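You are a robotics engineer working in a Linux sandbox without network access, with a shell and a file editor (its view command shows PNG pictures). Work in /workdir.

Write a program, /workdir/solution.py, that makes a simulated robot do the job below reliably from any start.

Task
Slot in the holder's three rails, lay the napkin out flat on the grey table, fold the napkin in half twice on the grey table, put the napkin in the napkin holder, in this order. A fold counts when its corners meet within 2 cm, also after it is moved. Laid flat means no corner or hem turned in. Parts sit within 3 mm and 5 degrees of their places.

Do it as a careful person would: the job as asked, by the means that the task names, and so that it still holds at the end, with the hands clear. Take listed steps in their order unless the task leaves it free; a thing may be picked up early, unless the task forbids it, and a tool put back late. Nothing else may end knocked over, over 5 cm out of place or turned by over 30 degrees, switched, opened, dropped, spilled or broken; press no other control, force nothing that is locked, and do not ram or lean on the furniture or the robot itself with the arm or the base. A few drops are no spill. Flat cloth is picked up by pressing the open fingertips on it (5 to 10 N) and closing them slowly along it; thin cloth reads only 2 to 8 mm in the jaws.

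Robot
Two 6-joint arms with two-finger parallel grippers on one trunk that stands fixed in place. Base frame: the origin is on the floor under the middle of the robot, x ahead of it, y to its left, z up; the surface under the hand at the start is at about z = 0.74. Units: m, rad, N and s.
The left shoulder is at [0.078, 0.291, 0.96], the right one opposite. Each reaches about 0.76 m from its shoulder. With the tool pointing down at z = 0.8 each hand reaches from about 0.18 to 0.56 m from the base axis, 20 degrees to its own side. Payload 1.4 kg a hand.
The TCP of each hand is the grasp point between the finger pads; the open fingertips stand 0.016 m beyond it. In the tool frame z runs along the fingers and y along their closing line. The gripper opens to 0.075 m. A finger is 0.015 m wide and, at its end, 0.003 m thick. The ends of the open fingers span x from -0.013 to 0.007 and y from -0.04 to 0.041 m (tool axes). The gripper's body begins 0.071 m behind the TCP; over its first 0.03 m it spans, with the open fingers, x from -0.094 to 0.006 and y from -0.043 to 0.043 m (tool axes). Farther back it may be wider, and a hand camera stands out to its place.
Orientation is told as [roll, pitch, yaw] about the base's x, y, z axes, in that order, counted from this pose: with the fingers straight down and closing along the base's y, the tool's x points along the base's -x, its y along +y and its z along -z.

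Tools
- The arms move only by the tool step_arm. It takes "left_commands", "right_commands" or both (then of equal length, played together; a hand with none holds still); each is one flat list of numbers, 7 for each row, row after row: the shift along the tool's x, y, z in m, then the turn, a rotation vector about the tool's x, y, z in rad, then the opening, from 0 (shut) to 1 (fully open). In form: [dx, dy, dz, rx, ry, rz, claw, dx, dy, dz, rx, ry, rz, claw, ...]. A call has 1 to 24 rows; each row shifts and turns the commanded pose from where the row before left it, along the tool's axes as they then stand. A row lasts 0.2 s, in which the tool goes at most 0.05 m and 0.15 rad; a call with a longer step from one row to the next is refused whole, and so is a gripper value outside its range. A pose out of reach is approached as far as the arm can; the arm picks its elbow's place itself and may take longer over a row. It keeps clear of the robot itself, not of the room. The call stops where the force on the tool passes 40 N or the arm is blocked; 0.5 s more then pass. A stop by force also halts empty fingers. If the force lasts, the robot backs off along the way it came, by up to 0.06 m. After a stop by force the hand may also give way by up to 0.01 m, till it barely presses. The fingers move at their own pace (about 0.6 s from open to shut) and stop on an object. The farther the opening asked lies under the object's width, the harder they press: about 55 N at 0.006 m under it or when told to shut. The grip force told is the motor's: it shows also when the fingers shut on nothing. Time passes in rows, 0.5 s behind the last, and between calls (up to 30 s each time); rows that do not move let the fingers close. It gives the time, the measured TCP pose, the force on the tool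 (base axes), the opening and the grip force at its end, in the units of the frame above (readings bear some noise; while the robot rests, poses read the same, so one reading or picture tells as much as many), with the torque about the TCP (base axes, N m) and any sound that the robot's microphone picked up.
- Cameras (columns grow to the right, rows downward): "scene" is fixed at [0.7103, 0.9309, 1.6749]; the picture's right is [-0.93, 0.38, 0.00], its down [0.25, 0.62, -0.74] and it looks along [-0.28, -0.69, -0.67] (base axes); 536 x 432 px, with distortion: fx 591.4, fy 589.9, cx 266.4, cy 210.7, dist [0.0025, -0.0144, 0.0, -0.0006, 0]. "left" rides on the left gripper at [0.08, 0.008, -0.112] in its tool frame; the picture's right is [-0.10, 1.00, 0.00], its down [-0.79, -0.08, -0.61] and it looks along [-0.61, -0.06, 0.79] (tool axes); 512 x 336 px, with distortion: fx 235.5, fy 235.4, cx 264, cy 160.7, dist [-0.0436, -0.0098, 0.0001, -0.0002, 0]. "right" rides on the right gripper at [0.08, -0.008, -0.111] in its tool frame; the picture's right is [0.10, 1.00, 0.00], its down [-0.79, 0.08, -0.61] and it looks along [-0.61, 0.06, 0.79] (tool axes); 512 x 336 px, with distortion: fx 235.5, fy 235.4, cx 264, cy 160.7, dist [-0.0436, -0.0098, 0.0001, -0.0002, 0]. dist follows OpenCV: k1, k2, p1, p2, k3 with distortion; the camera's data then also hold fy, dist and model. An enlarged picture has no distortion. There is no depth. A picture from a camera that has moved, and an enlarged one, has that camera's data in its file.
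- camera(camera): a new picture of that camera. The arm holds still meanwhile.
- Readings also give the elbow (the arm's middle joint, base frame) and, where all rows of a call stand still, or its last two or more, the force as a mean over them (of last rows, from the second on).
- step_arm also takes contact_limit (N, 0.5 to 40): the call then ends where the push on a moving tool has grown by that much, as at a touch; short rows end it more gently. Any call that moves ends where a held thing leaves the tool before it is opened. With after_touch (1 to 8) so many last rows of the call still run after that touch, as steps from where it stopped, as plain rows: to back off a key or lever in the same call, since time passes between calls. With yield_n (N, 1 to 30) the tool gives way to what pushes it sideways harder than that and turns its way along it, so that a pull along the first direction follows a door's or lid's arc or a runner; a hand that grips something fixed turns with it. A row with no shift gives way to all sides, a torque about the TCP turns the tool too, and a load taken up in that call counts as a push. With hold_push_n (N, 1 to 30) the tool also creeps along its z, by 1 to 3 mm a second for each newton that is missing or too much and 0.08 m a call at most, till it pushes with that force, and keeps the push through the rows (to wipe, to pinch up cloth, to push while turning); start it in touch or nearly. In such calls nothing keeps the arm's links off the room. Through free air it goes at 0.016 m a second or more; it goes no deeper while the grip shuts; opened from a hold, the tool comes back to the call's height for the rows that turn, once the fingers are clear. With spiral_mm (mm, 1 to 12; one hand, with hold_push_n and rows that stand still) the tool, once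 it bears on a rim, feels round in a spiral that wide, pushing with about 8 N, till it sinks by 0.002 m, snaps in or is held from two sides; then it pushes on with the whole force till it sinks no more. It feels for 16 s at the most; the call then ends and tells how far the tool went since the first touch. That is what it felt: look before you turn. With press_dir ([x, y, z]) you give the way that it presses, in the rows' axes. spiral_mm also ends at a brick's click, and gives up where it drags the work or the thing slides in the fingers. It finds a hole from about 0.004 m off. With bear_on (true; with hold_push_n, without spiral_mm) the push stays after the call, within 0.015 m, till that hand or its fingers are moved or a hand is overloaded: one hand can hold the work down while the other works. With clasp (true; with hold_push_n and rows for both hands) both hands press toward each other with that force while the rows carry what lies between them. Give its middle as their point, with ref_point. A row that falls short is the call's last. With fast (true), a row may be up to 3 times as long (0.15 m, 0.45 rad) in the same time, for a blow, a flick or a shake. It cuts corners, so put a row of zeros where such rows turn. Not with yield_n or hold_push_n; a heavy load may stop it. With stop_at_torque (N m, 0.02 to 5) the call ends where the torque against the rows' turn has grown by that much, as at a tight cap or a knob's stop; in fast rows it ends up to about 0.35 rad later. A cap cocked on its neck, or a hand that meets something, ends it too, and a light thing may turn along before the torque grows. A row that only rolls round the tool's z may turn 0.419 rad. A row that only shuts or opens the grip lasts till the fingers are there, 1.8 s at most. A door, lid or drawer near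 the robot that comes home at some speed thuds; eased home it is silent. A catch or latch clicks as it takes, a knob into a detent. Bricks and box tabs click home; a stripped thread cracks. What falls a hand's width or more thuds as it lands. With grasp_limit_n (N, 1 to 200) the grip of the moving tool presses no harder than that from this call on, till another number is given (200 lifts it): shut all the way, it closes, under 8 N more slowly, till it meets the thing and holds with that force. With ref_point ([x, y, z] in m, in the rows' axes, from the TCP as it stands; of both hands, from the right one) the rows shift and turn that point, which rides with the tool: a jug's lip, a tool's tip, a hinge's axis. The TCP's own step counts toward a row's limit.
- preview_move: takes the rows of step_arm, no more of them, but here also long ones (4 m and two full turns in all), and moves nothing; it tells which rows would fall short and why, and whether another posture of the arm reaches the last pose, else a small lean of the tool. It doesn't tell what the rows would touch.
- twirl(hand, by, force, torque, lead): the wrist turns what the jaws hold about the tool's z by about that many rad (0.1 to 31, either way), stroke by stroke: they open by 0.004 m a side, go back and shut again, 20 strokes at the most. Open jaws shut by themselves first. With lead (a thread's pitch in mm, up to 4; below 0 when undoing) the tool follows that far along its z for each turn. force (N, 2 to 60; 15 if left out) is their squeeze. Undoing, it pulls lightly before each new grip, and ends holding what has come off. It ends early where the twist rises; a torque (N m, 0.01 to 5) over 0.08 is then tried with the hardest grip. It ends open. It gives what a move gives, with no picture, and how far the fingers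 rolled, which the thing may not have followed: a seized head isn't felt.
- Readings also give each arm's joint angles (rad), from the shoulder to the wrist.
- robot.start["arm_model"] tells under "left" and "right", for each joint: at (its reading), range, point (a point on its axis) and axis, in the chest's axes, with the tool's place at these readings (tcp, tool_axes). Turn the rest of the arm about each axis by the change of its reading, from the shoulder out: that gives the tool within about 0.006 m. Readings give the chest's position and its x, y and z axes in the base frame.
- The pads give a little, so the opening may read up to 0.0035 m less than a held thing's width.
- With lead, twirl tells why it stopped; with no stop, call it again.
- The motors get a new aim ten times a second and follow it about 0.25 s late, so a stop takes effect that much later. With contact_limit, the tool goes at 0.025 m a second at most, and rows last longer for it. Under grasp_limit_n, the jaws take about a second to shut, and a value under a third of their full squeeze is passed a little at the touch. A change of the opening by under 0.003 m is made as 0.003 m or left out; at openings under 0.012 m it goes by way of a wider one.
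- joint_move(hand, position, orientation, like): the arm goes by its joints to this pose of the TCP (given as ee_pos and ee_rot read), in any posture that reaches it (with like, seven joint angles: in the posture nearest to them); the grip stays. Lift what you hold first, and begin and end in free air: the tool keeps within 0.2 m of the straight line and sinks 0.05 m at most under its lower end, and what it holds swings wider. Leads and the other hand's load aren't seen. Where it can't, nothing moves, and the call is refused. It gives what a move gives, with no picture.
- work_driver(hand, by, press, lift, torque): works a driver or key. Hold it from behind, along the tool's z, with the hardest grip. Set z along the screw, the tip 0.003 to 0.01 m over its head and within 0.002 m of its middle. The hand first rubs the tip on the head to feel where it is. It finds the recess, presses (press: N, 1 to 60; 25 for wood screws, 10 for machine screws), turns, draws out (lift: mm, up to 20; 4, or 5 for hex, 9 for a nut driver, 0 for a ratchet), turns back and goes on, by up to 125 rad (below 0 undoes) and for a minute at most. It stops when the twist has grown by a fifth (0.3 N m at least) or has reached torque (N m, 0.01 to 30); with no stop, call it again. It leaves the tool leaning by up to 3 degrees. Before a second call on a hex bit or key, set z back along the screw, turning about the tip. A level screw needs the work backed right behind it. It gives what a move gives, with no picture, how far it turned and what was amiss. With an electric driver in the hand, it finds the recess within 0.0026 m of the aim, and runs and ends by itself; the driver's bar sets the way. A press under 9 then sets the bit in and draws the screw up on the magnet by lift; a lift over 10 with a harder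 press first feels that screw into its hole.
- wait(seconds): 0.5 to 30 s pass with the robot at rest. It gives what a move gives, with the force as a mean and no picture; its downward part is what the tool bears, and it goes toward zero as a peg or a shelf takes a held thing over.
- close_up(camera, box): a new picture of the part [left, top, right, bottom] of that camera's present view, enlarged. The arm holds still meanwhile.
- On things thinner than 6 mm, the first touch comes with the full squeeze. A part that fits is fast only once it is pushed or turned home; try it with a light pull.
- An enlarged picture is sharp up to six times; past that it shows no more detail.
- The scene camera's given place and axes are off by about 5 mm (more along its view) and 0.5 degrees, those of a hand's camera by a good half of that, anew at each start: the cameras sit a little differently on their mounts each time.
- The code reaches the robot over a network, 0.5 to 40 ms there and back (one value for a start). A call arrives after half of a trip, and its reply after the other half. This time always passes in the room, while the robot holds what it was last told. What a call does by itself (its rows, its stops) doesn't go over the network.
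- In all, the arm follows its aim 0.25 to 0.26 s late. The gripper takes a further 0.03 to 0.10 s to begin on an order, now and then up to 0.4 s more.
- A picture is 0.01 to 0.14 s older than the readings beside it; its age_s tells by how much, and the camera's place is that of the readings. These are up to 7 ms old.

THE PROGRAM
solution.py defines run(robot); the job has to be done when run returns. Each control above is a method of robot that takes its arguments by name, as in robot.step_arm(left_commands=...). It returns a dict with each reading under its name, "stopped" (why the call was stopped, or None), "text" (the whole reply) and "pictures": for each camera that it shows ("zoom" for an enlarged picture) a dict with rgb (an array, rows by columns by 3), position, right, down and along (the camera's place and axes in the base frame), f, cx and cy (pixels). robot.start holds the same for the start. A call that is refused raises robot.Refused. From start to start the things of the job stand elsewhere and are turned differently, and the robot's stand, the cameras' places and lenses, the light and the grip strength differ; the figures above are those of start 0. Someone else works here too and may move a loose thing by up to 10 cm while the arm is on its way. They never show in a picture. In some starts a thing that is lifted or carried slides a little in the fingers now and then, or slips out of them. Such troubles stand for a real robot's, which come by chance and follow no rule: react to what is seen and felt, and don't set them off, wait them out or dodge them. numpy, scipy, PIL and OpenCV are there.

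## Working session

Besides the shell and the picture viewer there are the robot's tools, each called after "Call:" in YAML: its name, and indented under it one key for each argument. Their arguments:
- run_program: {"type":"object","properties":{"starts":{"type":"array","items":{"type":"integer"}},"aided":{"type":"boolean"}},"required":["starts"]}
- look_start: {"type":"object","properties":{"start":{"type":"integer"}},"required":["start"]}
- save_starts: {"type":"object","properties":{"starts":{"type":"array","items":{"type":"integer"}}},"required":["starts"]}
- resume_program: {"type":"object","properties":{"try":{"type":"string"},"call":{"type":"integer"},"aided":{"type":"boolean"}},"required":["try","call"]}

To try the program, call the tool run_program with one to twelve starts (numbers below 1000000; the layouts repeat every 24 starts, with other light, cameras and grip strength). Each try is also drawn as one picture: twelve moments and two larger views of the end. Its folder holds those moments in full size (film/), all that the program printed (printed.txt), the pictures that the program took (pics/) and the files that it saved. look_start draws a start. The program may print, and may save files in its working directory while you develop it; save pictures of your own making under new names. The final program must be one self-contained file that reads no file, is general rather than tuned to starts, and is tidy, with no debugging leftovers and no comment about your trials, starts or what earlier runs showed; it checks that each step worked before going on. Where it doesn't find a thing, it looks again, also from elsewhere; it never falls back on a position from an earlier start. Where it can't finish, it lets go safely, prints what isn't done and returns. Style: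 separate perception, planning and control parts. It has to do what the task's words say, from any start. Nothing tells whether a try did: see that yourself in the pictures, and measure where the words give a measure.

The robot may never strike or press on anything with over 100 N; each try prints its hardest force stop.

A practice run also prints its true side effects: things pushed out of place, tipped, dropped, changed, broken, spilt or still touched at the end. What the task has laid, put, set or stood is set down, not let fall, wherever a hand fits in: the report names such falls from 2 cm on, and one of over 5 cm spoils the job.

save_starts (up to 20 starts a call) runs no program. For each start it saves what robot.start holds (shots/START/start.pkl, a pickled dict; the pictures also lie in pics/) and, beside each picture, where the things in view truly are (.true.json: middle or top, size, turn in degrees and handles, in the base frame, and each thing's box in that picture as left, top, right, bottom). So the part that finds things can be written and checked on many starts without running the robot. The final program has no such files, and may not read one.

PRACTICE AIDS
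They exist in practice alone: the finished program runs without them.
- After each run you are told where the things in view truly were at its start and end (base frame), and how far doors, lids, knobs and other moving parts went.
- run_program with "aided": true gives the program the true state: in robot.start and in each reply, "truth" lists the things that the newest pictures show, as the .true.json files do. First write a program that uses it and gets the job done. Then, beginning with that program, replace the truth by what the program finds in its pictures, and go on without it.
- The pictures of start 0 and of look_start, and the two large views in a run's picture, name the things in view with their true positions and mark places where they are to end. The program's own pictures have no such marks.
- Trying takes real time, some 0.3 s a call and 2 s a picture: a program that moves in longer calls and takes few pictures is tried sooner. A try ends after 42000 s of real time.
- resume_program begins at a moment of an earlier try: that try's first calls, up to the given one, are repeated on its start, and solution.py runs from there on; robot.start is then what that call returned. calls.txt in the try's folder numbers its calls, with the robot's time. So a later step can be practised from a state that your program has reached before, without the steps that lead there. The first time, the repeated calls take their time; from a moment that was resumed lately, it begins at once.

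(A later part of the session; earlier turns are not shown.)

```bash
cd /workdir && cat parts/p30* parts/p32* parts/p34* parts/p42*
```

```text
# =============================================================================
# Perception: the napkin
# =============================================================================

TABLE_CHART = Chart((0.1, -0.75), (0.9, 0.5), 0.002)


class Corner:
    """A tip of the napkin's outline. flaw is small where it looks like one of its own corners, lying flat."""

    def __init__(self, point, inward, hems, flaw):
        self.point, self.inward, self.hems, self.flaw = point, inward, hems, flaw


class Sight:
    """What one picture shows of purple cloth, drawn on the table's plan."""

    def __init__(self, view, z=TABLE_Z + 0.001):
        self.view, self.z = view, z
        points = TABLE_CHART.points(z)
        pixels = view.project(points)
        ahead = (points - view.pose.p) @ view.pose.R[:, 2] > 0.6 * np.linalg.norm(points - view.pose.p, axis=-1)
        self.known = ahead & view.shows(pixels, 2) & (view.sample(view.hidden, pixels) == 0)
        self.distance = np.where(self.known, np.linalg.norm(points - view.pose.p, axis=-1), np.inf)
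        self.purple = view.sample(view.purple, pixels) * self.known
        self.light = view.sample(view.light, pixels)
        strong = self.purple[self.purple > 0.18]
        self.level = 0.5 * np.median(strong) if strong.size else 0.18
        self.cloth = ndimage.binary_fill_holes(ndimage.binary_opening(self.purple > self.level, np.ones((2, 2))))

    @property
    def rim(self):
        return self.cloth & ndimage.binary_dilation(self.known & ~self.cloth)

    def outline(self, region):
        """Points 1.5 mm apart round the cloth that lies in the region, and which of them are truly seen."""
        labels = ndimage.label(self.cloth)[0]
        counts = np.bincount(labels[region & self.cloth], minlength=1)
        if counts.max() < 100:
            return np.zeros((0, 3)), np.zeros(0, bool)
        piece = labels == counts.argmax()
        near = ndimage.binary_dilation(piece, iterations=2)
        shade = np.where(ndimage.binary_erosion(piece), 2 * self.level, self.purple * near).astype(np.float32)
        fine = cv2.resize(shade, None, fx=3, fy=3, interpolation=cv2.INTER_LINEAR) > self.level
        ring = max(cv2.findContours(fine.astype(np.uint8), cv2.RETR_EXTERNAL, cv2.CHAIN_APPROX_NONE)[0], key=len)
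        ring = ndimage.gaussian_filter1d((ring[:, 0, ::-1] - 1) / 3, 2, axis=0, mode="wrap")
        if cv2.contourArea(ring.astype(np.float32), True) < 0:
            ring = ring[::-1]
        run = np.r_[0, np.cumsum(np.linalg.norm(np.diff(ring, axis=0), axis=1))] * TABLE_CHART.cell
        ring = np.stack([np.interp(np.arange(0, run[-1], 0.0015), run, ring[:, i]) for i in (0, 1)], axis=1)
        seen = ndimage.binary_erosion(self.known, iterations=2)[tuple(np.round(ring).astype(int).T)]
        return TABLE_CHART.point(ring, self.z), seen

    def corners(self, region):
        points, seen = self.outline(region)
        if len(points) < 60:
            return []
        back, on = np.roll(points, 13, axis=0) - points, np.roll(points, -13, axis=0) - points
        angles = np.arctan2(np.cross(on, back)[:, 2], (on * back).sum(axis=1)) % (2 * np.pi)
        tips = (angles == ndimage.minimum_filter1d(angles, 17, mode="wrap")) & (angles < np.radians(152))
        return [self.corner_at(points, i) for i in np.flatnonzero(tips)
                if seen.take(np.arange(i - 12, i + 13), mode="wrap").all()]

    def corner_at(self, points, index):
        """Fits the two hems that meet at this point of the outline."""
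        hems, wobble = [], 0.0
        for sign in (1, -1):
            hem = points.take(index + sign * np.arange(3, 19), axis=0, mode="wrap")
            _, spread, axes = np.linalg.svd(hem - hem.mean(axis=0))
            hems.append((hem.mean(axis=0), axes[0] * np.sign(axes[0] @ (hem[-1] - hem[0]))))
            wobble += spread[1] / 4
        (first, one), (second, two) = hems
        angle, inward = np.arccos(np.clip(one @ two, -1, 1)), unit(one + two)
        meet = first + one * np.linalg.lstsq(np.c_[one, -two], second - first, rcond=None)[0][0]
        blunt = norm(meet - points[index])
        point = meet if blunt < 0.005 else points[index]
        wedge = np.array([point + a * one + b * two for a in np.linspace(0.005, 0.03, 7) for b in np.linspace(0.005, 0.03, 7)])
        shading = ndimage.map_coordinates(self.light, TABLE_CHART.index(wedge).T, order=1).std()
        flaws = np.array([(angle - np.pi / 2) / 0.2, wobble / 0.001, blunt / 0.003, shading / 0.06])
        corner = Corner(point, inward, (one, two), norm(flaws))
        corner.flaws = flaws  #DEV
        return corner


class Napkin:
    """The napkin as several pictures show it together. found is False if none does."""

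    def __init__(self, sights, keep_out=None):
        self.sights = sights
        nearest = np.argmin([sight.distance for sight in sights], axis=0)
        known = np.any([sight.known for sight in sights], axis=0)
        cloth = np.take_along_axis(np.array([sight.cloth for sight in sights]), nearest[None], axis=0)[0]
        labels = ndimage.label(cloth if keep_out is None else cloth & ~keep_out)[0]
        counts = np.bincount(labels[labels > 0], minlength=1)
        self.found = counts.max() * TABLE_CHART.cell ** 2 > 0.004
        if not self.found:
            return
        self.mask = ndimage.binary_fill_holes(labels == counts.argmax())
        self.points = TABLE_CHART.point(np.argwhere(self.mask), TABLE_Z)
        self.centre, self.area = self.points.mean(axis=0), len(self.points) * TABLE_CHART.cell ** 2
        self.unseen = TABLE_CHART.point(np.argwhere(ndimage.binary_dilation(self.mask, iterations=6) & ~known & ~self.mask),
                                        TABLE_Z)
        self.corners = []
        for corner in sorted((c for sight in sights for c in sight.corners(self.mask)), key=lambda c: c.flaw):
            if all(norm(corner.point - other.point) > 0.025 for other in self.corners):
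                self.corners.append(corner)

    def spots(self, toward):
        """Places where both open fingers stand well on the cloth, those ahead of its middle in this direction first."""
        depth = ndimage.distance_transform_edt(self.mask)[self.mask] * TABLE_CHART.cell
        inside = self.points[depth >= min(0.04, depth.max())]
        front = ((inside - self.centre) @ toward).max()
        return [inside[np.linalg.norm(inside - self.centre - part * front * toward, axis=1).argmin()] for part in (1.0, 0.7, 0.4, 0.0)]


class Sheet:
    """The napkin lying as a rectangle: frame is its middle, half its half sizes.

    Once it is measured, faults tells how far the cloth's outline strays from each point of the rim; nan where that didn't show."""

    RIM = np.array([point for s in np.linspace(-1, 1, 12, endpoint=False) for point in ((s, -1), (1, s), (-s, 1), (-1, -s))])
    CORNERS = np.abs(RIM).min(axis=1) == 1

    def __init__(self, frame, half):
        self.frame, self.half, self.faults = frame, np.array(half, float), None

    @classmethod
    def around(cls, napkin, half, yaw):
        """The rectangle of these half sizes, the longer one first, that covers the napkin best, turned as near to yaw as can be."""
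        box = cv2.boxPoints(cv2.minAreaRect(napkin.points[:, :2].astype(np.float32)))
        longer = max(box[1] - box[0], box[2] - box[1], key=norm)
        period = np.pi / 2 if half[0] == half[1] else np.pi
        return cls(flat_pose(at_height(box.mean(axis=0), TABLE_Z), yaw + wrap(heading(longer) - yaw, period)), half)

    def at(self, u, v):
        """The point at these parts of the half sizes."""
        return self.frame @ [u * self.half[0], v * self.half[1], 0.0]

    @property
    def rim(self):
        return np.array([self.at(u, v) for u, v in self.RIM])

    def outline_in(self, sight):
        local = self.frame.inverse() @ TABLE_CHART.points(TABLE_Z)
        points, seen = sight.outline((np.abs(local[..., :2]) < self.half + 0.02).all(axis=-1))
        return points[seen]

    def fitted(self, points, give=0.004):
        """The rectangle that fits outline points best. Its half sizes may give by about so much."""
        sheet = self
        for scale in (0.02, 0.01, 0.005, 0.003, 0.003):
            local = (sheet.frame.inverse() @ points)[:, :2]
            axis = (np.abs(local) - sheet.half).argmax(axis=1)
            normal = np.eye(2)[axis] * np.sign(local)
            errors = (local * normal).sum(axis=1) - sheet.half[axis]
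            slopes = np.c_[normal, local[:, 0] * normal[:, 1] - local[:, 1] * normal[:, 0], np.abs(normal)]
            weights = 1 / (1 + (errors / scale) ** 2) / 0.01 ** 2
            firm = 1 / np.square([0.03, 0.03, 0.3, give, give])
            step = np.linalg.solve(slopes.T @ (weights[:, None] * slopes) + np.diag(firm),
                                   slopes.T @ (weights * errors) + firm * np.r_[0, 0, 0, self.half - sheet.half])
            sheet = Sheet(sheet.frame @ flat_pose([step[0], step[1], 0.0], step[2]), sheet.half + step[3:])
        return sheet

    def measured(self, sight):
        """This sheet as a picture shows it, or None."""
        points = self.outline_in(sight)
        if len(points) < 150:
            return None
        sheet = self.fitted(points)
        shown = ndimage.map_coordinates(ndimage.binary_erosion(sight.known, iterations=6), TABLE_CHART.index(sheet.rim).T, order=0)
        gaps = np.linalg.norm(sheet.rim[:, None, :2] - points[None, :, :2], axis=-1).min(axis=1)
        sheet.faults = np.where(shown, gaps, np.nan)
        return sheet

    def has_size(self, half):
        return np.abs(self.half - half - 0.002).max() < (0.006 if (half == SPREAD).all() else 0.008)

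    def ragged(self, half):
        """The points of the rim where a sheet of these half sizes lacks a corner or a piece of hem, or has cloth sticking out."""
        return self.rim[self.faults > (0.01 + 0.0025 * self.CORNERS if (half == SPREAD).all() else 0.018)]

    def is_neat(self, half):
        return self.has_size(half) and len(self.ragged(half)) == 0 and np.isnan(self.faults).mean() < 0.4


def measure_sheet(sight, half, yaw, keep_out):
    """The cloth in a picture as a rectangle of about these half sizes. None if there is none."""
    napkin = Napkin([sight], keep_out)
    return Sheet.around(napkin, half, yaw).measured(sight) if napkin.found else None


def hems_beside(sight, frame):
    """How far the cloth reaches to either side along this frame's x. None if one of its ends does not show."""
    x, y, _ = np.moveaxis(frame.inverse() @ TABLE_CHART.points(sight.z), -1, 0)
    rim = x[sight.rim & (np.abs(y) < 0.012) & (np.abs(x) > 0.08) & (np.abs(x) < 0.21)]
    ends = [rim[rim < 0], rim[rim > 0]]
    return np.array([np.median(end) for end in ends]) if min(map(len, ends)) > 3 else None


def outer_corner(view, frame, side, height, reach):
    """Where in this frame the cloth's corner lies that points to -x and to this side along y. None if none shows within reach."""
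    rows, columns = np.nonzero(ndimage.binary_opening(view.purple > 0.14, np.ones((3, 3))))
    pixels = np.c_[columns, rows]
    points = view.on_level(pixels, TABLE_Z + height)
    local = frame.inverse() @ points
    near = np.flatnonzero((np.abs(local[:, :2]) < reach + 0.04).all(axis=1) & ((points - view.pose.p) @ view.pose.R[:, 2] > 0))
    tip = near[np.argsort(local[near, 0] - 0.8 * side * local[near, 1])[:5]]
    if len(near) < 300 or not view.shows(pixels[tip], 3).all() or np.abs(local[tip, :2]).max() > reach:
        return None
    return at_height(local[tip].mean(axis=0), 0.0)


def tip_pose(tip, axes):
    """The tool's pose that has its fingertips at this point."""
    return Pose(np.asarray(tip, float) - axes @ FINGERTIP, axes)


def outward(arm, point):
    return direction(heading(np.asarray(point) - arm.chain.base))


def carry_pose(tip, yaw, lean=0.0):
    """The fingers leaning by so much about their closing line, away from the camera's side."""
    return tip_pose(tip, tool_axes(yaw, lean * direction(yaw)))


def arms_apart(joints):
    """The gap between two arms at these joint angles."""
    return balls_apart(*(arm.chain.body(q) for arm, q in joints.items()))


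def clearance(poses):
    return arms_apart({arm: arm.chain.solve(pose)[0] for arm, pose in poses.items()})


def route_clearance(joints, stages):
    """The least gap between the arms, or one and the stand, on swings through stages of joint angles."""
    gaps = []
    for stage in stages:
        for part in np.linspace(0.1, 1, 10):
            now = {arm: q + part * (stage.get(arm, q) - q) for arm, q in joints.items()}
            gaps += [arms_apart(now)] + [arm.chain.off_stand(now[arm]) + 0.013 for arm in stage]
        joints = {**joints, **stage}
    return min(gaps)


def plan_route(joints, goals, idle):
    """Stages of poses that take the arms from these joint angles to their goals, clear of the robot. Idle arms may make way."""
    singly = [{arm: pose} for arm, pose in goals.items()]
    aside = {arm: rest_pose(arm) for arm in joints if arm in goals or arm in idle}
    halfway = {arm: arm.chain.forward((joints[arm] + arm.chain.solve(pose)[0]) / 2) for arm, pose in goals.items()}
    routes = [[goals], singly, singly[::-1]]
    routes += [[{arm: pose.shifted([out, 0.0, 0.0]) for arm, pose in halfway.items()}, goals] for out in (0.05, 0.1)]
    routes += [[{arm: pose}, goals] for arm, pose in aside.items()] + [[aside, goals]]
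    best = (-np.inf, None)
    for route in routes:
        gap = route_clearance(joints, [{arm: arm.chain.solve(pose)[0] for arm, pose in stage.items()} for stage in route])
        best = (gap, route) if gap > best[0] + 0.003 else best
        if gap > 0.025:
            break
    if best[0] < .025 or best[1] is not routes[0]: log(f'  ROUTE gap {best[0]:.3f}', [i for i, r in enumerate(routes) if r is best[1]], [[a.name for a in s] for s in best[1]])  #DEV
    return best[1]


def off_holder(arm, q, holder):
    """How far the hand, but for its fingertips, keeps from the holder."""
    balls = np.delete(arm.chain.body(q)[9:], 8, axis=0)
    return min(off_box(balls, holder, (BASE_HALF, BASE_HALF, POST_TOP)), balls_apart(balls, np.c_[holder @ PEARLS, [0.011] * 4]))


def can_hold(arm, pose):
    """Whether the arm reaches this pose clear of the stand."""
    q, reached = arm.chain.solve(pose)
    return reached and arm.chain.off_stand(q) > 0.018


def arching(begin, end, part, up):
    """The pose that has gone part of the way from one pose to another, and up of the way in height."""
    pose = begin.toward(end, part)
    return Pose(at_height(pose.p, begin.toward(end, up).p[2]), pose.R)


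def can_pinch(arm, pose, holder):
    """Whether the arm reaches this low pose with something to spare, clear of the stand and the holder."""
    wrist = pose @ [-0.044, 0.0, -0.185] - arm.chain.base
    if norm(wrist[:2]) > 0.55 or abs(wrap(tool_yaw(pose) - heading(wrist))) > 2.0:
        return False
    q, reached = arm.chain.solve(pose.shifted(0.008 * outward(arm, pose.p)))
    return reached and arm.chain.off_stand(q) > 0.022 and off_holder(arm, q, holder) > 0.003


def pinch_pose(arm, point, yaw, swerve, holder, lean=0.0):
    """A reachable pose with both fingertips level at this point, turned from yaw by swerve at most, and its cost.

    It leans by lean or more, if it can."""
    turns = np.arange(-int(swerve / 0.13), int(swerve / 0.13) + 1) * 0.13
    for cost, turn, lean in sorted((abs(turn) + 0.8 * abs(part - lean), turn, part) for turn in turns
                                   for part in np.arange(-6, 7) * 0.1):
        pose = carry_pose(point, yaw + turn, lean)
        if can_pinch(arm, pose, holder):
            return pose, cost
    return None, np.inf


def view_pose(arm, target, yaw, height, slant=0.31):
    """A reachable pose from which the arm's camera, about so high, sees the target clear of the fingers."""
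    sight = unit([-0.3, 0.0, 0.95])
    for back in np.arange(0.0, 0.4, 0.03):
        for lift in (height, height - 0.03, height - 0.06):
            eye = target + lift * (UP - slant * direction(yaw)) - back * outward(arm, target)
            eye[0] = max(eye[0], NEAREST_X)
            axes = tool_axes(yaw)
            turn = np.cross(axes @ sight, unit(target - eye))
            axes = rot(unit(turn) * np.arcsin(norm(turn))) @ axes
            pose = Pose(eye - axes @ arm.mount.p, axes)
            q, reached = arm.chain.solve(pose)
            if reached and pose.p[0] > NEAREST_X and pose.p[2] > TABLE_Z + 0.1 and arm.chain.off_stand(q) > 0.02:
                return pose
    return None


def rest_pose(arm, swing=0.0):
    """A pose out of the way, with the arm swung so much farther to its side."""
    return carry_pose([0.29 + 0.1 * swing ** 2, 0.42 * arm.side, 0.94 - 0.025 * swing], 0.0).turned(swing * arm.side * UP, arm.chain.base)


def out_of_sight(arm, eye, points):
    """The rest pose in which the arm hides the fewest of these points from the eye."""
    rays = (points - eye) / np.linalg.norm(points - eye, axis=1, keepdims=True)

    def hidden(pose):
        balls = arm.chain.body(arm.chain.solve(pose)[0])
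        return (np.linalg.norm(np.cross(rays[:, None], balls[:, :3] - eye), axis=-1) < balls[:, 3] + 0.025).any(axis=1).sum()

    return min((rest_pose(arm, swing) for swing in (0.0, 0.3, 0.6, 0.9, 1.2)), key=hidden)


def tool_yaw(pose):
    """The yaw that tool_axes takes for this pose, lean aside."""
    lean = np.cross(-UP, pose.R[:, 2])
    upright = rot(-unit(lean) * np.arccos(np.clip(-pose.R[2, 2], -1, 1))) @ pose.R
    return heading(-upright[:, 0])
```

```bash
cd /workdir && cat parts/p44* parts/p45*
```

```text
# =============================================================================
# Planning: where to take the napkin
# =============================================================================

class Grip:
    """A pinch of cloth next to a tip of its outline. It raises a pleat along the hem that runs most nearly toward `toward`.

    Wide jaws take all layers, narrow ones often just the uppermost."""

    WIDE, NARROW, CREST = 0.068, 0.046, 0.046

    def __init__(self, arm, corner, toward, opening):
        self.arm, self.corner, self.toward, self.opening = arm, corner, toward, opening
        self.pose, self.cost = None, np.inf

    @property
    def point(self):
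        return self.pose @ FINGERTIP

    @property
    def at_corner(self):
        return self.corner.flaw < 2.6

    @property
    def hem(self):
        return max(self.corner.hems, key=lambda hem: hem @ self.toward) if self.at_corner else self.toward

    def plan(self, cloth, holder, lean=0.0):
        """Finds how the hand can stand at the tip, and where. Tells whether it can."""
        point = at_height(self.corner.point + 0.06 * self.corner.inward - 0.028 * self.hem, TABLE_Z)
        self.pose, self.cost = pinch_pose(self.arm, point, heading(self.hem), 1.6, holder, lean)
        if self.cost > 0.6:
            pose, cost = pinch_pose(self.arm, point, heading(-self.hem), 0.55, holder, -lean)
            if cost + 0.3 < self.cost:
                self.pose, self.cost = pose, cost + 0.3
        return self.pose is not None and self.place(cloth, holder)

    def place(self, cloth, holder, margin=0.006):
        """Shifts the pinch to the place nearest to the tip that has both fingers on the cloth. Tells whether there is one."""
        tip, closing = self.corner.point, self.pose.R[:, 1]
        inset = self.CREST - margin if self.at_corner else self.opening / 2 + 0.003
        pads = np.array([side * inset * closing + s * unit(np.cross(closing, UP)) for side in (-1, 1) for s in (-0.006, 0.006)])
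        shifts = Chart((-0.07, -0.07), (0.07, 0.07), 0.002).points(0.0).reshape(-1, 3)
        depth = ndimage.distance_transform_edt(cloth) * TABLE_CHART.cell
        index = TABLE_CHART.index((tip + shifts)[:, None] + pads)
        fits = ndimage.map_coordinates(depth, np.moveaxis(index, -1, 0), order=1).min(axis=1) > margin
        fits &= np.abs(holder.inverse() @ ((tip + shifts)[:, None] + pads))[..., :2].max(axis=-1).min(axis=1) > BASE_HALF + 0.012
        fits &= ((tip + shifts)[:, None] + pads)[..., 0].min(axis=1) > holder.p[0] - TABLE_BEFORE + 0.005
        if not fits.any():
            return False
        point = at_height(tip + shifts[fits][np.linalg.norm(shifts[fits], axis=1).argmin()], TABLE_Z)
        pose = tip_pose(point, self.pose.R)
        if not can_pinch(self.arm, pose, holder):
            pose = pinch_pose(self.arm, point, tool_yaw(pose), 0.27, holder)[0]
        self.pose = self.pose if pose is None else pose
        return pose is not None


def backed_off(pose, back=0.09):
    return pose.shifted(-back * pose.R[:, 2])


def hovering(pose):
    return pose.shifted(0.08 * UP)


def grip_choices(napkin):
    """The corner-like tips, and the outermost points all round."""
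    choices = [corner for corner in napkin.corners if corner.flaw < 3.5]
    for angle in np.arange(0, 2 * np.pi, np.pi / 8):
        tip = napkin.points[(napkin.points @ direction(angle)).argmax()]
        if all(norm(tip - other.point) > 0.03 for other in choices):
            inward = unit(napkin.points[np.linalg.norm(napkin.points - tip, axis=1) < 0.04].mean(axis=0) - tip)
            choices.append(Corner(tip, inward, (rot(0.7 * UP) @ inward, rot(-0.7 * UP) @ inward), 4.5))
    return choices


def hem_side(napkin, one, two):
    """The direction, square to the line between two tips, in which less cloth lies beyond it, and how far that reaches."""
    normal = unit(np.cross(two.point - one.point, UP))
    return min(((sign * normal, ((napkin.points - one.point) @ (sign * normal)).max()) for sign in (1, -1)), key=lambda side: side[1])


def tip_cost(corner, shun):
    """Small for a tip that looks like one of the napkin's own corners. shun lists places, each with a cost of its own."""
    return 2.25 * np.log(np.clip(corner.flaw, 0.8, 4.5)) + sum(cost for place, cost in shun if norm(corner.point - place) < 0.06)


def likely_hems(napkin, shun):
    """Pairs of tips, the left one first, each with a cost that is small if they may well be the corners of one hem."""
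    pairs, share = [], napkin.area / NAPKIN_SIDE ** 2
    for one, two in itertools.combinations(sorted(grip_choices(napkin), key=lambda corner: -corner.point[1]), 2):
        spare = norm(two.point - one.point) - NAPKIN_SIDE
        if spare > -0.18:
            cost = share * (47 * hem_side(napkin, one, two)[1] + 36 * max(0.0, -spare)) + 66 * np.clip(spare - 0.01, 0.0, 0.1)
            pairs.append((cost + tip_cost(one, shun) + tip_cost(two, shun) + 3 * share * unit(two.point - one.point)[1], one, two))
    return sorted(pairs, key=lambda pair: pair[0])


def choose_grips(napkin, hems, arms, holder, opening):
    """The cost of the likeliest of these hems that the hands reach, and a grip for each hand on it. None if they reach none."""
    best = (np.inf, None)
    for cost, one, two in hems[:12]:
        line, outer = unit(two.point - one.point), hem_side(napkin, one, two)[0]
        if cost > best[0] or line[1] > -0.1:
            continue
        grips = [Grip(arm, corner, unit(arm.side * line + 0.35 * outer * (corner.flaw < 2.6)), opening) for arm, corner in zip(arms, (one, two))]
        for lean in (0.0, 0.3, 0.6):
            if not all(grip.plan(napkin.mask, holder, lean) for grip in grips):
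                break
            if clearance({grip.arm: grip.pose for grip in grips}) > 0.035:
                best = min(best, (cost + sum(2 * max(0.0, grip.cost - 0.4) for grip in grips), grips), key=lambda pair: pair[0])
                break
    return best


def bring_within_reach(napkin, one, two, holder):
    """The motion of the napkin on the table that sets these two tips abreast before the hands, beside the holder."""
    turn = Pose().turned(np.clip(wrap(np.pi / 2 - heading(one.point - two.point)), -0.8, 0.8) * UP, napkin.centre)
    tips, points = turn @ np.array([one.point, two.point]), turn @ napkin.points
    ahead = max(np.clip(tips[:, 0].mean(), 0.32, 0.47) - tips[:, 0].mean(), holder.p[0] - TABLE_BEFORE - 0.03 - points[:, 0].min())
    aside = min(-0.06 - tips[:, 1].mean(), holder.p[1] - BASE_HALF - 0.03 - points[:, 1].max())
    return turn.shifted([ahead, aside, 0.0])


def stroke(arm, spot, motion, yaws, holder):
    """The arm's poses that take a spot on the table along with a motion, from the first of these yaws that it can. Or None."""
    frames = [Pose(spot).toward(motion @ Pose(spot), part) for part in (0.0, 0.33, 0.67, 1.0)]
    for yaw in yaws:
        poses = [pinch_pose(arm, frame.p, yaw + frame.yaw, 0.0, holder, np.interp(frame.p[0], (0.29, 0.39), (-0.4, 0.0)))[0]
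                 for frame in frames]
        if None not in poses:
            return poses
    return None


def plan_slide(arms, spots, motion, holder):
    """One arm's stroke that takes one of these spots along with a motion. None if no arm can."""
    for spot in spots:
        middle = (2 * spot + motion @ spot) / 3
        for arm in sorted(arms, key=lambda arm: norm(spot + motion @ spot - 2 * arm.chain.base)):
            yaws = heading(outward(arm, middle)) - motion.yaw / 2 + np.array([0.0, 0.5, -0.5, 1.0, -1.0, 1.5, -1.5])
            poses = stroke(arm, spot, motion, yaws, holder)
            if poses:
                return {arm: poses}
    return None


def plan_turn(arms, frames, holder):
    """Strokes of both hands that take the spread napkin from each of these frames to the next. None if the arms can't."""
    strokes = []
    for begin, end in zip(frames, frames[1:]):
        motion = end @ begin.inverse()
        for across in np.pi / 2 - motion.yaw / 2 + np.array([0.0, 0.3, -0.3, 0.6, 0.9]):
            both = {arm: stroke(arm, begin.p + 0.115 * arm.side * direction(across), motion,
                                -motion.yaw / 2 - arm.side * np.array([0.3, 0.6, 0.0, 0.9]), holder) for arm in arms}
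            if all(both.values()) and min(clearance(dict(zip(both, poses))) for poses in zip(*both.values())) > 0.03:
                strokes.append(both)
                break
        else:
            return None
    return strokes


class Comb:
    """Strokes of both hands that push a spread napkin's near hem over the table's edge, and pull it back by the far one.

    ends has, for each hand, the near and the far end of the cloth in its lane."""

    INSET = 0.045

    def __init__(self, arms, napkin, holder):
        self.holder, self.edge = holder, holder.p[0] - TABLE_BEFORE
        x, y, _ = napkin.points.T
        self.ends = {}
        for arm in arms:
            lane = napkin.centre[1] + 0.095 * arm.side
            tracks = [x[np.abs(y - lane - finger) < 0.004] for finger in (-0.03, 0.03)]
            if min(map(len, tracks)) > 0:
                ends = max(map(min, tracks)), min(map(max, tracks))
                self.ends[arm] = np.array([[end, lane, TABLE_Z] for end in ends])
        self.nears, self.fars = np.array([ends[:, 0] for ends in self.ends.values()]).reshape(-1, 2).T
        self.spread = len(self.ends) == 2 and (self.fars - self.nears).min() > 0.19

    def both(self, spots, motion):
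        strokes = {arm: stroke(arm, spot, motion, -arm.side * np.array([0.0, 0.3, 0.6]), self.holder) for arm, spot in spots.items()}
        return strokes if all(strokes.values()) else None

    def push_and_pull(self, middle):
        """Both strokes, or None if the arms can't make them."""
        tuck = NAPKIN_SIDE - (self.fars - self.nears).min()
        way = min(self.nears.max() + np.clip(tuck + 0.035, 0.085, 0.125), self.fars.min() - 0.125) - self.edge
        spots = {arm: np.array([max(self.edge + 0.018, 0.2) + way, *ends[0, 1:]]) for arm, ends in self.ends.items()}
        strokes = [self.both(spots, Pose([-way, 0.0, 0.0])), self.pull(middle, way)]
        log('COMB', (self.nears * 1000).round(), (self.fars * 1000).round(), f'edge {self.edge:.3f} way {way:.3f}', [bool(s) for s in strokes])  #DEV
        return strokes if all(strokes) else None

    def pull(self, middle, pushed=0.0):
        """The stroke that squares the far hem, and draws the napkin as near to this middle as the arms can. Or None."""
        spots = {arm: ends[1] - [pushed + self.INSET, 0.0, 0.0] for arm, ends in self.ends.items()}
        left, right = spots.values()
        line = flat_pose((left + right) / 2, np.clip(heading(left - right) - np.pi / 2, -0.2, 0.2))
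        for short in (-0.02, 0.0, 0.02, 0.04):
            strokes = self.both(spots, Pose(middle + [NAPKIN_SIDE / 2 - self.INSET - short, 0.0, 0.0]) @ line.inverse())
            if strokes:
                log('PULL', short, round(line.yaw, 2))  #DEV
                return strokes
        return None


def choose_tow(napkin, arms, holder, opening, shun):
    """A grip for one hand, on the likeliest corner that it reaches, in a list that is empty if there is none."""
    for corner in sorted(grip_choices(napkin), key=lambda corner: tip_cost(corner, shun)):
        for arm in sorted(arms, key=lambda arm: norm((corner.point - arm.chain.base)[:2])):
            grip = Grip(arm, corner, outward(arm, corner.point), opening)
            if grip.plan(napkin.mask, holder):
                return [grip]
    return []


# =============================================================================
# Planning: the folds
# =============================================================================

HALF_SIDE = NAPKIN_SIDE / 2
AHEAD, LEFT = direction(0.0), direction(np.pi / 2)


def half_place(holder):
    """Where the halved napkin is to lie for both hands to reach its near end: x runs along it, y from its crease to its hems."""
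    corner = [0.39, min(holder.p[1] - np.interp(holder.p[0], (0.45, 0.49), (0.205, 0.17)), 0.02), TABLE_Z]
    return flat_pose(corner, -0.55) @ Pose([HALF_SIDE, -HALF_SIDE / 2, 0.0])


class CreasePoses:
    """The poses of hands that hold the first crease, on its way from the pinched line to its place.

    The frames' x point at the hems. BITE is how far the cloth reaches up between the fingers."""

    BITE = 0.02

    def __init__(self, left, right, place):
        self.end = place @ flat_pose([0.0, -HALF_SIDE / 2, 0.0], np.pi / 2)
        self.line = flat_pose(at_height((left.tip + right.tip) / 2, TABLE_Z + 0.012), heading(left.tip - right.tip) - np.pi / 2)
        self.holds = {arm: self.line.inverse() @ tip_pose(at_height(arm.tip, (arm.goal @ FINGERTIP)[2]), arm.pose.R) for arm in (left, right)}

    def station(self, arm, back, height, tilt=0.5):
        """The hand so far before the end and so high, its fingers pointing at the hems by as near to tilt as they can."""
        poses = [self.end @ Pose([self.BITE + back, 0.0, height], rot([0.0, -each, 0.0])) @ self.holds[arm]
                 for each in sorted(np.arange(-4, 12) * 0.1, key=lambda other: abs(other - tilt))]
        return next((pose for pose in poses if can_hold(arm, pose)), poses[0])

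    def path(self, arm):
        """Up till both halves hang free, and then back and down so that they trail."""
        free = HALF_SIDE - 0.028
        top = self.station(arm, free + 0.12, free + 0.042)
        return ([arching(self.line @ self.holds[arm], top, part, up) for part, up in ((0.0, 0.35), (0.15, 0.7), (0.4, 1.0), (0.7, 1.0), (1.0, 1.0))],
                [self.station(arm, *where) for where in ((free - 0.03, free - 0.015), (0.012, 0.025), (-0.003, 0.012))])


def scoop_pose(lower_tip, way, roll, opening, lean=1.04):
    """A hand that points this way with one finger over the other, as flat as the table lets it.

    At no roll the camera is on its left, and roll takes it down."""
    axes = tool_axes(way - np.pi / 2 + roll, lean * direction(way))
    return tip_pose(np.asarray(lower_tip) + (opening / 2 + 0.002) * np.sign(axes[2, 1]) * axes[:, 1], axes)


class HemPoses:
    """The hands' poses for the second fold, in the frame of the halved napkin's near open corner.

    The right hand takes the crease near its end and lifts it. The left one puts a finger under the raised hem,
    runs along it to the corner and takes both layers by their faces."""

    HOLD, GRIP = np.array([0.044, 0.026 - HALF_SIDE, 0.0]), np.array([0.03, -0.042, 0.012])

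    @staticmethod
    def holding(tip, raised=0.0, opening=0.0):
        """The right hand at the crease; raised, from 0 to 1, tips the end of the crease up."""
        return scoop_pose(tip, np.pi / 2 + 0.15, -0.3 * raised, opening, 1.04 + 0.16 * raised)

    @staticmethod
    def tracing(tip, roll=0.0, opening=JAW_TRAVEL):
        """The left hand at the hem; roll keeps it clear of the other hand and of the stand."""
        return scoop_pose(tip, -0.5 - 0.15 * roll, roll, opening)


class HemTurn:
    """The way of the held hem in the second fold: up, away from the robot while the free half trails, and back over that half.

    corners has, for each hand, the frame of the lower corner that its own is to meet, and holds where its fingertip lies from its own.
    A station is x, height, pitch and the part of the way gone to those frames. DOWN lists legs: a speed, stations, and how far
    from their places the corners are then looked for. slope is how much higher the left hand holds the hanging sheet."""

    RISE = ((0.03, 0.1, 0.4, 0.0), (0.0, 0.22, 0.7, 0.4), (-0.11, 0.32, 0.7))
    DOWN = ((0.015, ((0.02, 0.275, 0.7), (0.12, 0.21, 0.6), (0.17, 0.16, 0.5), (0.13, 0.12, 0.4)), 0.08),
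            (0.012, ((0.08, 0.065, 0.1),), 0.045),
            (0.012, ((0.03, 0.012, 0.0),), 0.0))
    DEPTH = 0.036

    def __init__(self, frame, holds):
        self.holds, self.slope = holds, 0.015
        sides = {arm: Pose(((frame.inverse() @ arm.goal @ FINGERTIP)[1] - hold[1]) * LEFT) for arm, hold in holds.items()}
        self.begins = {arm: frame @ side for arm, side in sides.items()}
        self.corners = {arm: flat_pose(frame.p + [0.02, -0.015, 0.0], -0.3) @ side for arm, side in sides.items()}

    @property
    def place(self):
        one, other = self.corners.values()
        return one.toward(other, 0.5) @ flat_pose([HALF_SIDE / 2, 0.0, 0.0], np.pi)

    def aim(self, seen):
        """Moves the frames to where the corners were seen. One that was not seen goes with the other."""
        log('  lower', {a.name: None if s is None else (s[:2] * 1000).round() for a, s in seen.items()})  #DEV
        found = [shift for shift in seen.values() if shift is not None]
        mean = np.mean(found or [np.zeros(3)], axis=0)
        for arm, shift in seen.items():
            self.corners[arm] @= Pose(mean if shift is None else mean + np.clip(shift - mean, -0.015 * AHEAD, 0.015 * AHEAD))

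    def pose(self, arm, x, height, pitch, part=1.0, opening=0.0):
        """A hand that holds the hem from its side; pitch points the cloth down."""
        own, other = self.corners[arm], next(corner for each, corner in self.corners.items() if each is not arm)
        depth, y, _ = self.holds[arm]
        height += arm.side * np.interp(height, (0.1, 0.2), (0.0, self.slope / 2))
        tip = [x + (own.inverse() @ other.p)[0] * abs(y) / HALF_SIDE, y, height] + (depth - self.DEPTH) * rot(2 * pitch * LEFT) @ AHEAD
        hand = (HemPoses.tracing if arm.side > 0 else HemPoses.holding)(tip, 0.0, opening)
        return self.begins[arm].toward(own, part) @ hand.turned(pitch * LEFT, tip)

    def leaving(self, arm, aside, opening):
        return self.pose(arm, 0.03 - aside / 8, 0.011, 0.0, 1.0, opening).shifted(aside * arm.side * self.corners[arm].R[:, 1])
```

```bash
cd /workdir && cat parts/p60* parts/p70*
```

```text
# =============================================================================
# Control: the arms
# =============================================================================

class Halt(Exception):
    """A step that cannot be finished."""


class Arm:
    """One arm's readings and commands.

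    goal is where the tool is meant to be. The pose that the robot is told, aim, leads it by
    what the joints' friction takes, and by what a wanted push on the work takes."""

    BEHIND = np.array([-10, -27, -13, -16, -15, -18]) * 1e-3
    AHEAD = np.array([10, 20, 15, 13, 15, 18]) * 1e-3
    PLAY = np.array([3.2, 1.1, 0.0, 1.6, 2.5, 3.7]) * 1e-3
    STIFFNESS = np.array([80.0, 80.0, 80.0, 10.0, 10.0, 10.0])

    def __init__(self, name, start):
        self.name, self.side = name, 1 if name == "left" else -1
        chest = Pose(start["chest position"], np.array(start["chest axes"]).T)
        self.told = self.chain = Chain(start["arm_model"][name], chest)
        tool = Pose(start[name + "_ee_pos"], Rotation.from_euler("xyz", start[name + "_ee_rot"]).as_matrix() @ FINGERS_DOWN)
        self.told_mount = self.mount = tool.inverse() @ View(start["pictures"][name]).pose
        self.opening, self.lead = JAW_TRAVEL, np.zeros(6)
        self.read(start)
        self.restart()

    def read(self, reply):
        self.motors = np.array(reply[self.name + "_joint angles"])[Chain.MOVING]
        self.width = reply[self.name + "_gripper_width"]
        self.squeeze = reply[self.name + "_gripper_force"]

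    def read_camera(self, camera):
        """Takes the joint angles from the pose that is told with a picture."""
        tool, slopes = self.told.jacobian(self.motors)
        error = tool.error_to(camera @ self.told_mount.inverse())
        self.motors = self.motors + np.linalg.lstsq(slopes, error, rcond=1e-3)[0]

    def calibrate(self, offsets, mount):
        self.chain = self.told.offset_by(offsets)
        self.mount = self.told_mount.turned(mount[3:]).shifted(mount[:3])
        self.goal = self.chain.forward(self.goal_q)

    @property
    def q(self):
        return self.motors - self.PLAY * np.clip(self.lead / self.AHEAD, -1, 1)

    @property
    def pose(self):
        return self.chain.forward(self.q)

    def restart(self):
        """Takes the command to lie where the arm is."""
        self.aim_q, self.lead, self.push = self.motors, np.zeros(6), np.zeros(3)
        self.stay()

    def stay(self):
        """Makes the place that the arm has got to its goal."""
        self.goal_q, self.goal = self.q, self.pose

    def advance(self, q, push):
        """Moves the goal on to these joint angles, and gives the aim that brings the arm there."""
        self.lead = np.clip(self.lead + 5 * (q - self.goal_q), self.BEHIND, self.AHEAD)
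        (self.goal, slopes), self.goal_q, self.push = self.chain.jacobian(q), q, push
        return q + self.lead + slopes[:3].T @ push / self.STIFFNESS

    def trim(self):
        """The aim that takes out what is left of the error in free air."""
        error = self.goal_q - self.q
        lag = np.clip(self.aim_q - self.q, 1.6 * self.BEHIND, 1.6 * self.AHEAD)
        lead = np.where(error > 0, np.maximum(lag, 0.8 * self.AHEAD), np.minimum(lag, 0.8 * self.BEHIND))
        self.lead = np.where(np.abs(error) > 0.0015, lead, lag - error)
        return self.goal_q + self.lead

    @property
    def tip(self):
        return self.pose @ FINGERTIP

    @property
    def miss(self):
        return self.goal @ FINGERTIP - self.tip


class Way:
    """A waypoint: the tool's pose, the jaws' opening and the force to push with. None keeps the pose or opening."""

    def __init__(self, pose=None, opening=None, push=(0.0, 0.0, 0.0), swing=False):
        self.pose, self.opening, self.push, self.swing = pose, opening, np.array(push, float), swing


class Rig:
    """The robot's arms and cameras."""

    def __init__(self, robot):
        self.robot = robot
        self.arms = {name: Arm(name, robot.start) for name in HANDS}
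        self.left, self.right = self.arms["left"], self.arms["right"]
        self.grey = {name: View(picture).grey for name, picture in robot.start["pictures"].items()}
        self.scene, self.scene_error = View(robot.start["pictures"]["scene"]), Pose()
        self.reply = robot.start

    def other(self, arm):
        return self.left if arm is self.right else self.right

    def read(self, reply):
        self.reply = reply
        for arm in self.arms.values():
            arm.read(reply)

    def look(self, camera, box=None):
        if box is None:
            reply = self.robot.camera(camera=camera)
        else:
            reply = self.robot.close_up(camera=camera, box=[int(v) for v in box])
        picture = reply["pictures"][camera if box is None else "zoom"]
        view = View(picture, self.grey[camera])
        if camera in self.arms:
            arm = self.arms[camera]
            arm.read_camera(view.pose)
            view.pose = arm.pose @ arm.mount
            view.mark_fingers(arm.pose, arm.width)
        else:
            view.pose = self.scene_error @ view.pose
        for arm in self.arms.values():
            if arm.name != camera:
                view.mark_balls(arm.chain.body(arm.q))
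        record(self, camera, picture, reply, view)  #DEV
        return view

    def zoom(self, point, reach, camera="scene", view=None):
        """An enlarged picture of the level square that reaches so far round the point. A hand's camera needs its present view."""
        view = view or self.scene
        pixels = view.project(box_corners(point, (reach, reach, 0.0)))
        low = np.clip(pixels.min(axis=0), 0, view.size - 41)
        return self.look(camera, np.r_[low, np.clip(pixels.max(axis=0), low + 40, view.size - 1)])

    def move(self, *legs, speed=0.035, settle=0.0, free=True, **options):
        """Runs legs, each a dict from arm to Way, the arms in step. speed is in metres a row.

        With settle, it corrects the end till it is that near. A move in free air that falls short
        is tried once more. Tells whether it ran to its end."""
        tracks = {arm: [] for arm in self.arms.values() if any(arm in leg for leg in legs)}
        for number, leg in enumerate(legs):
            count = max(self.rows_for(arm, way, speed) for arm, way in leg.items())
            parts = np.arange(1, count + 1) / count
            if number == len(legs) - 1 and count > 1:
                parts = np.r_[parts[:-1], 1 - 0.3 / count, 1.0]
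            for arm, track in tracks.items():
                track += self.track(arm, leg.get(arm, Way(push=arm.push)), parts)
        ends = {arm: Way(arm.goal, arm.opening) for arm in tracks}
        done = self.play(tracks, **options)
        if free and not done and not self.reply["stopped"]:
            done = self.move(ends, speed=speed, free=False)
        if done and settle:
            self.settle(list(tracks), settle)
        return done

    def go(self, arm, pose=None, opening=None, push=(0.0, 0.0, 0.0), swing=False, **options):
        return self.move({arm: Way(pose, opening, push, swing)}, **options)

    def settle(self, arms, within, tries=3):
        for _ in range(tries):
            off = [arm for arm in arms if norm(arm.miss) > within or arm.goal.gap(arm.pose)[1] > 8 * within]
            if not off:
                return
            self.play({arm: [(arm.trim(), arm.opening)] for arm in off})

    @staticmethod
    def rows_for(arm, way, speed):
        q = arm.goal_q if way.pose is None else arm.chain.solve(way.pose, None if way.swing else arm.goal_q)[0]
        shift, turn = arm.goal.gap(arm.chain.forward(q))
        turn = max(turn, np.abs(q - arm.goal_q).max() * (1.0 if way.swing else 0.5))
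        jaws = 0.0 if way.opening is None else abs(way.opening - arm.opening)
        return int(np.ceil(max(shift / speed, turn / min(0.13, 6 * speed), norm(way.push - arm.push) / 4,
                               jaws / speed if speed < 0.01 else 0.0, 0.5)))

    @staticmethod
    def track(arm, way, parts):
        """The aims and openings of one leg: straight, or by the joints if it is a swing."""
        begin, begin_q, push, opening = arm.goal, arm.goal_q, arm.push, arm.opening
        end = begin if way.pose is None else way.pose
        end_q = arm.chain.solve(end)[0] if way.swing else None
        arm.opening = opening if way.opening is None else float(np.clip(way.opening, 0, JAW_TRAVEL))
        rows = []
        for part in parts:
            if way.swing:
                q = begin_q + part * (end_q - begin_q)
            else:
                q = arm.chain.solve(begin.toward(end, part), arm.goal_q)[0]
                if part == 1 and norm(arm.chain.forward(q) @ FINGERTIP - end @ FINGERTIP) > .004: log('UNREACHED', arm.name, end.p, arm.chain.forward(q).gap(end))  #DEV
            rows.append((arm.advance(q, push + part * (way.push - push)), opening + part * (arm.opening - opening)))
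        return rows

    def play(self, tracks, **options):
        """Sends tracks of (aim, opening) as rows that keep to the robot's limits."""
        rows = {arm: [] for arm in tracks}
        last = {arm: arm.aim_q for arm in tracks}
        for aims in zip(*tracks.values()):
            gaps = [arm.told.forward(last[arm]).gap(arm.told.forward(q)) for arm, (q, _) in zip(tracks, aims)]
            count = int(np.ceil(max(max(shift / 0.047, turn / 0.143, 0.5) for shift, turn in gaps)))
            for arm, (q, opening) in zip(tracks, aims):
                for before, after in zip(np.linspace(last[arm], q, count + 1), np.linspace(last[arm], q, count + 1)[1:]):
                    step = arm.told.forward(before).inverse() @ arm.told.forward(after)
                    rows[arm].append((after, [*step.p, *rotvec(step.R), opening / JAW_TRAVEL]))
                last[arm] = q
        for first in range(0, len(next(iter(rows.values()))), 24):
            chunks = {arm: rows[arm][first:first + 24] for arm in rows}
            self.read(self.robot.step_arm(**{arm.name + "_commands": [float(v) for _, row in chunk for v in row]
                                             for arm, chunk in chunks.items()}, **options))
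            for arm, chunk in chunks.items():
                arm.aim_q = chunk[-1][0]
            trace(self, chunks)  #DEV
            if self.reply["stopped"]:
                for arm in chunks:
                    arm.restart()
                return False
            short = [arm for arm in chunks if arm.name + " hand out of reach" in self.reply["text"]]
            if short:
                for arm in chunks:
                    arm.restart()
                    self.resync(arm)
                return False
        return True

    def resync(self, arm):
        """Sets the robot's command to where the arm is. Tells whether the robot took that."""
        try:
            reply = self.robot.joint_move(hand=arm.name, position=self.reply[arm.name + "_ee_pos"],
                                          orientation=self.reply[arm.name + "_ee_rot"], like=self.reply[arm.name + "_joint angles"])
        except self.robot.Refused:
            log('  RESYNC refused')  #DEV
            return False
        arm.restart()
        self.read(reply)
        log('  RESYNC', arm.name, ((arm.aim_q - arm.motors) * 1000).round(), self.reply['time_s'], self.reply['text'][:200] if self.reply['stopped'] else '')  #DEV
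        return True

    def renew(self, arm):
        """Commands an arm in free air anew, if it rests farther from its goal than friction accounts for."""
        goal = arm.goal
        if (np.abs(arm.goal_q - arm.q) > 1.2 * arm.AHEAD).any() and self.resync(arm):
            self.go(arm, goal, free=False)


# =============================================================================
# The job: looking round
# =============================================================================

class Bench:
    """The robot at the table: gets about, looks, and keeps track of the holder."""

    TRAVEL_Z = TABLE_Z + 0.11

    def __init__(self, robot):
        self.rig = Rig(robot)
        self.arms = list(self.rig.arms.values())
        self.calibration = None
        self.slotted = []

    @property
    def holder(self):
        return self.calibration.holder

    @property
    def keep_out(self):
        """The part of the table's plan beyond the holder, where other pink things stand."""
        return TABLE_CHART.points(TABLE_Z)[..., 1] > self.holder.p[1] + BASE_HALF

    def travel(self, goals, opening=None, settle=0.0):
        """Takes the arms to these poses, rising clear of the table first. An arm that gets stuck draws off and tries again."""
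        for _ in range(3):
            rise = {arm: Way(arm.goal.shifted((self.TRAVEL_Z - arm.tip[2]) * UP)) for arm in goals
                    if arm.tip[2] < self.TRAVEL_Z - 0.03}
            joints = {arm: arm.chain.solve(rise[arm].pose, arm.goal_q)[0] if arm in rise else arm.goal_q for arm in self.arms}
            idle = [arm for arm in self.arms if arm.tip[2] > self.TRAVEL_Z - 0.03 and arm.opening > 0]
            swings = [{arm: Way(pose, opening if arm in goals else None, swing=True) for arm, pose in stage.items()}
                      for stage in plan_route(joints, goals, idle)]
            done = self.rig.move(*([rise] if rise else []), *swings, speed=0.04, free=False)
            if done or all(arm.pose.gap(pose)[0] < 0.03 and arm.pose.gap(pose)[1] < 0.2 for arm, pose in goals.items()):
                break
            log('  STUCK')  #DEV
            for arm in goals:
                room = at_height([0.36, 0.25 * arm.side], max(arm.tip[2], self.TRAVEL_Z))
                self.rig.go(arm, arm.goal.shifted(0.06 * unit(room - arm.tip)), free=False)
        for arm in goals:
            self.rig.renew(arm)
        if settle:
            self.rig.settle(list(goals), settle)

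    def rest(self, arms, place=rest_pose):
        away = {arm: pose for arm, pose in zip(arms, map(place, arms)) if norm(pose.p - arm.pose.p) > 0.03}
        if away:
            self.travel(away)

    def sight_holder(self, arm, view, anew=False):
        """Measures the holder in a hand's picture; anew, it may have been moved. Gives its pose in that picture, or None."""
        guess, score = spot_holder(view, self.holder)
        if score < 0.1:
            return None
        seen, agree, spread = fit_holder(view, guess, np.r_[[0.02] * 3, [0.08] * 3],
                                         rails=[guess @ place for place in self.slotted], pearls=PEARLS if anew else ())
        log(f'  holder {arm.name} score {score:.2f} agree {agree}', len(DEBUG.get('pearls', ())))  #DEV
        if agree < (50 if anew else 90):
            return None
        if anew:
            self.calibration.forget_holder(seen)
        self.calibration.add_holder(arm, view, seen, spread)
        return seen

    def look_at_holder(self, arm, yaw=0.0):
        """Finds the holder again. Gives a picture of the whole of it, and its pose in that picture."""
        for turn in yaw + np.array([0.0, 0.0, 0.3, -0.3, 0.6]):
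            pose = view_pose(arm, self.holder.p - 0.04 * direction(turn), turn, 0.36, 0.55)
            if pose is not None:
                self.travel({arm: pose}, JAW_TRAVEL)
                view, before = self.rig.look(arm.name), self.holder
                seen = self.sight_holder(arm, view, anew=True)
                if seen is not None and norm(self.holder.p - before.p) < 0.025:
                    return view, seen
        raise Halt("the holder was lost from sight")

    def find_holder(self):
        """Finds the holder, and learns from pictures of it where the hands truly are."""
        DEV['tag'] = 'cal'  #DEV
        self.rest(self.arms)
        holder, score = max((spot_holder(self.rig.look(camera)) for camera in ("scene",) + HANDS), key=lambda s: s[1])
        if score < 0.15:
            raise Halt("the holder was not found")
        self.calibration = Calibration(self.arms, holder)
        for arm in (self.rig.right, self.rig.left):
            views = []
            for turn, height in ((0.0, 0.36), (1.3, 0.34), (0.7, 0.25), (-0.7, 0.25), (-1.4, 0.34)):
                pose = view_pose(arm, self.holder.p, heading(outward(arm, self.holder.p)) + turn * arm.side, height)
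                if pose is not None:
                    self.travel({arm: pose})
                    views.append(self.rig.look(arm.name))
                    self.sight_holder(arm, views[-1])
            self.calibration.add_fingertips(arm, views)
            if arm is self.rig.right:
                self.rest([arm])
        log('CAL', (self.calibration.state * 1000).round(0))  #DEV
        self.place_scene_camera()

    def clear_view(self, points):
        """Takes the arms out of the scene camera's view of these points."""
        self.rest(self.arms, lambda arm: out_of_sight(arm, self.rig.scene.pose.p, points))

    def place_scene_camera(self):
        """Learns from the holder where the scene camera truly is."""
        self.clear_view(self.holder @ box_corners(np.zeros(3), (BASE_HALF, BASE_HALF, 0.0)))
        view = self.rig.look("scene")
        guess, score = spot_holder(view, self.holder)
        seen, agree, _ = fit_holder(view, guess, np.r_[[0.02] * 3, [0.009] * 3], reaches=(4, 3, 2))
        log(f'SCENE score {score:.2f} agree {agree}', (seen.error_to(self.holder) * 1000).round())  #DEV
        if agree > 80 and norm(seen.p - self.holder.p) < 0.05:
            self.rig.scene_error = self.holder @ seen.inverse()

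    def sight_of(self, view, z):
        """What a picture shows of cloth at this height, clear of the holder's posts and rails."""
        view.mark_hulls(self.holder, POSTS + [rail @ box_corners(np.zeros(3), RAIL_HALF) for rail in self.slotted], 0.0)
        return Sight(view, z)

    def sheet_in(self, view, place, half):
        """The napkin as a sheet of about these half sizes that is turned most like this place, or None."""
        layers = np.prod(SPREAD / half)
        sheet = measure_sheet(self.sight_of(view, place.p[2] + 0.002 * layers), half, place.yaw, self.keep_out)
        napkin_truth(f'check{layers:.0f}'); fold_truth(f'GAPS{layers:.0f}')  #DEV
        if sheet: f = sheet.faults; log('SHEET', (sheet.frame.p[:2] * 1000).round(), round(sheet.frame.yaw, 2), (sheet.half * 2000).round(), 'rim', np.sort(f[np.isfinite(f)] * 1000)[::-1][:5].round(), 'unseen', np.isnan(f).sum(), 'place', (place.p[:2] * 1000).round(), round(place.yaw, 2))  #DEV
        return sheet

    def look_over(self, arm, sheet, yaw, z):
        """The sheet, which stands so high, as this arm's camera sees it from above. None if it is not there."""
        pose = view_pose(arm, sheet.frame.p - (sheet.half[1] - 0.08) * direction(yaw), yaw, 0.3, 0.25)
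        if pose is None:
            return sheet
        self.travel({arm: pose}, JAW_TRAVEL)
        DEV['tag'] = 'over'  #DEV
        seen = sheet.measured(self.sight_of(self.rig.look(arm.name), z))
        if seen: log('  over', arm.name, ((sheet.frame.inverse() @ seen.frame).p * 1000).round(1), round(seen.frame.yaw - sheet.frame.yaw, 3), (seen.half * 2000).round(), (seen.faults[:4] * 1000).round())  #DEV
        return seen if seen is not None and norm(seen.frame.p - sheet.frame.p) < 0.04 else None

    def see_sheet(self, place, half):
        """The napkin about this place on the table as a sheet, or None. A hand looks at a corner that the scene camera can't see."""
        self.clear_view(Sheet(place, half + 0.02).rim)
        DEV['tag'] = 'z-check'  #DEV
        sheet = self.sheet_in(self.rig.zoom(place.p, half[0] + 0.085), place, half)
        if sheet is not None and sheet.has_size(half) and len(sheet.ragged(half)) == 0:
            hidden = sheet.rim[np.isnan(sheet.faults) & Sheet.CORNERS] - sheet.frame.p
            for arm in [arm for arm in self.arms if (arm.side * hidden[:, 1] > 0).any()]:
                seen = self.look_over(arm, sheet, -0.7 * arm.side, TABLE_Z + 0.003)
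                sheet.faults = np.where(np.isnan(sheet.faults), (seen or sheet).faults, sheet.faults)
        return sheet

    def check_sheet(self, place, half):
        """The napkin as a sheet of these half sizes, if it lies neatly about this place on the table; else None."""
        sheet = self.see_sheet(place, half)
        if sheet and 'judge' in DEV: return Sheet(sheet.frame, half)  #DEV
        return Sheet(sheet.frame, half) if sheet is not None and sheet.is_neat(half) else None

    def find_napkin(self, near):
        """Surveys the table round this place, then the holder, and then the table's far end."""
        for place in (near, self.holder.p - [0.05, 0.08, 0.0], near - [0.0, 0.25, 0.0]):
            napkin = self.survey(place)
            if napkin is not None and napkin.found:
                return napkin
        raise Halt("the napkin was not found")

    def survey(self, near):
        """Looks at the napkin from both sides, and again where part of it was not seen."""
        rig, sights, napkin = self.rig, [], None
        goals = {arm: view_pose(arm, near + [0.0, 0.1 * arm.side, 0.0], -arm.side * np.pi / 2, 0.36, 0.5)
                 for arm in self.arms}
        for _ in range(5):
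            goals = {arm: pose for arm, pose in goals.items() if pose is not None}
            if not goals:
                break
            self.travel(goals, JAW_TRAVEL)
            sights += [Sight(rig.look(arm.name)) for arm in goals]
            napkin = Napkin(sights, self.keep_out)
            if not napkin.found or len(napkin.unseen) < 40:
                break
            gap = napkin.unseen[np.linalg.norm(napkin.unseen - napkin.unseen.mean(axis=0), axis=1).argmin()]
            arm = rig.left if gap[1] > 0.05 else rig.right
            self.rest([rig.other(arm)])
            goals = {arm: view_pose(arm, gap, heading(outward(arm, gap)), 0.35)}
        return napkin
```

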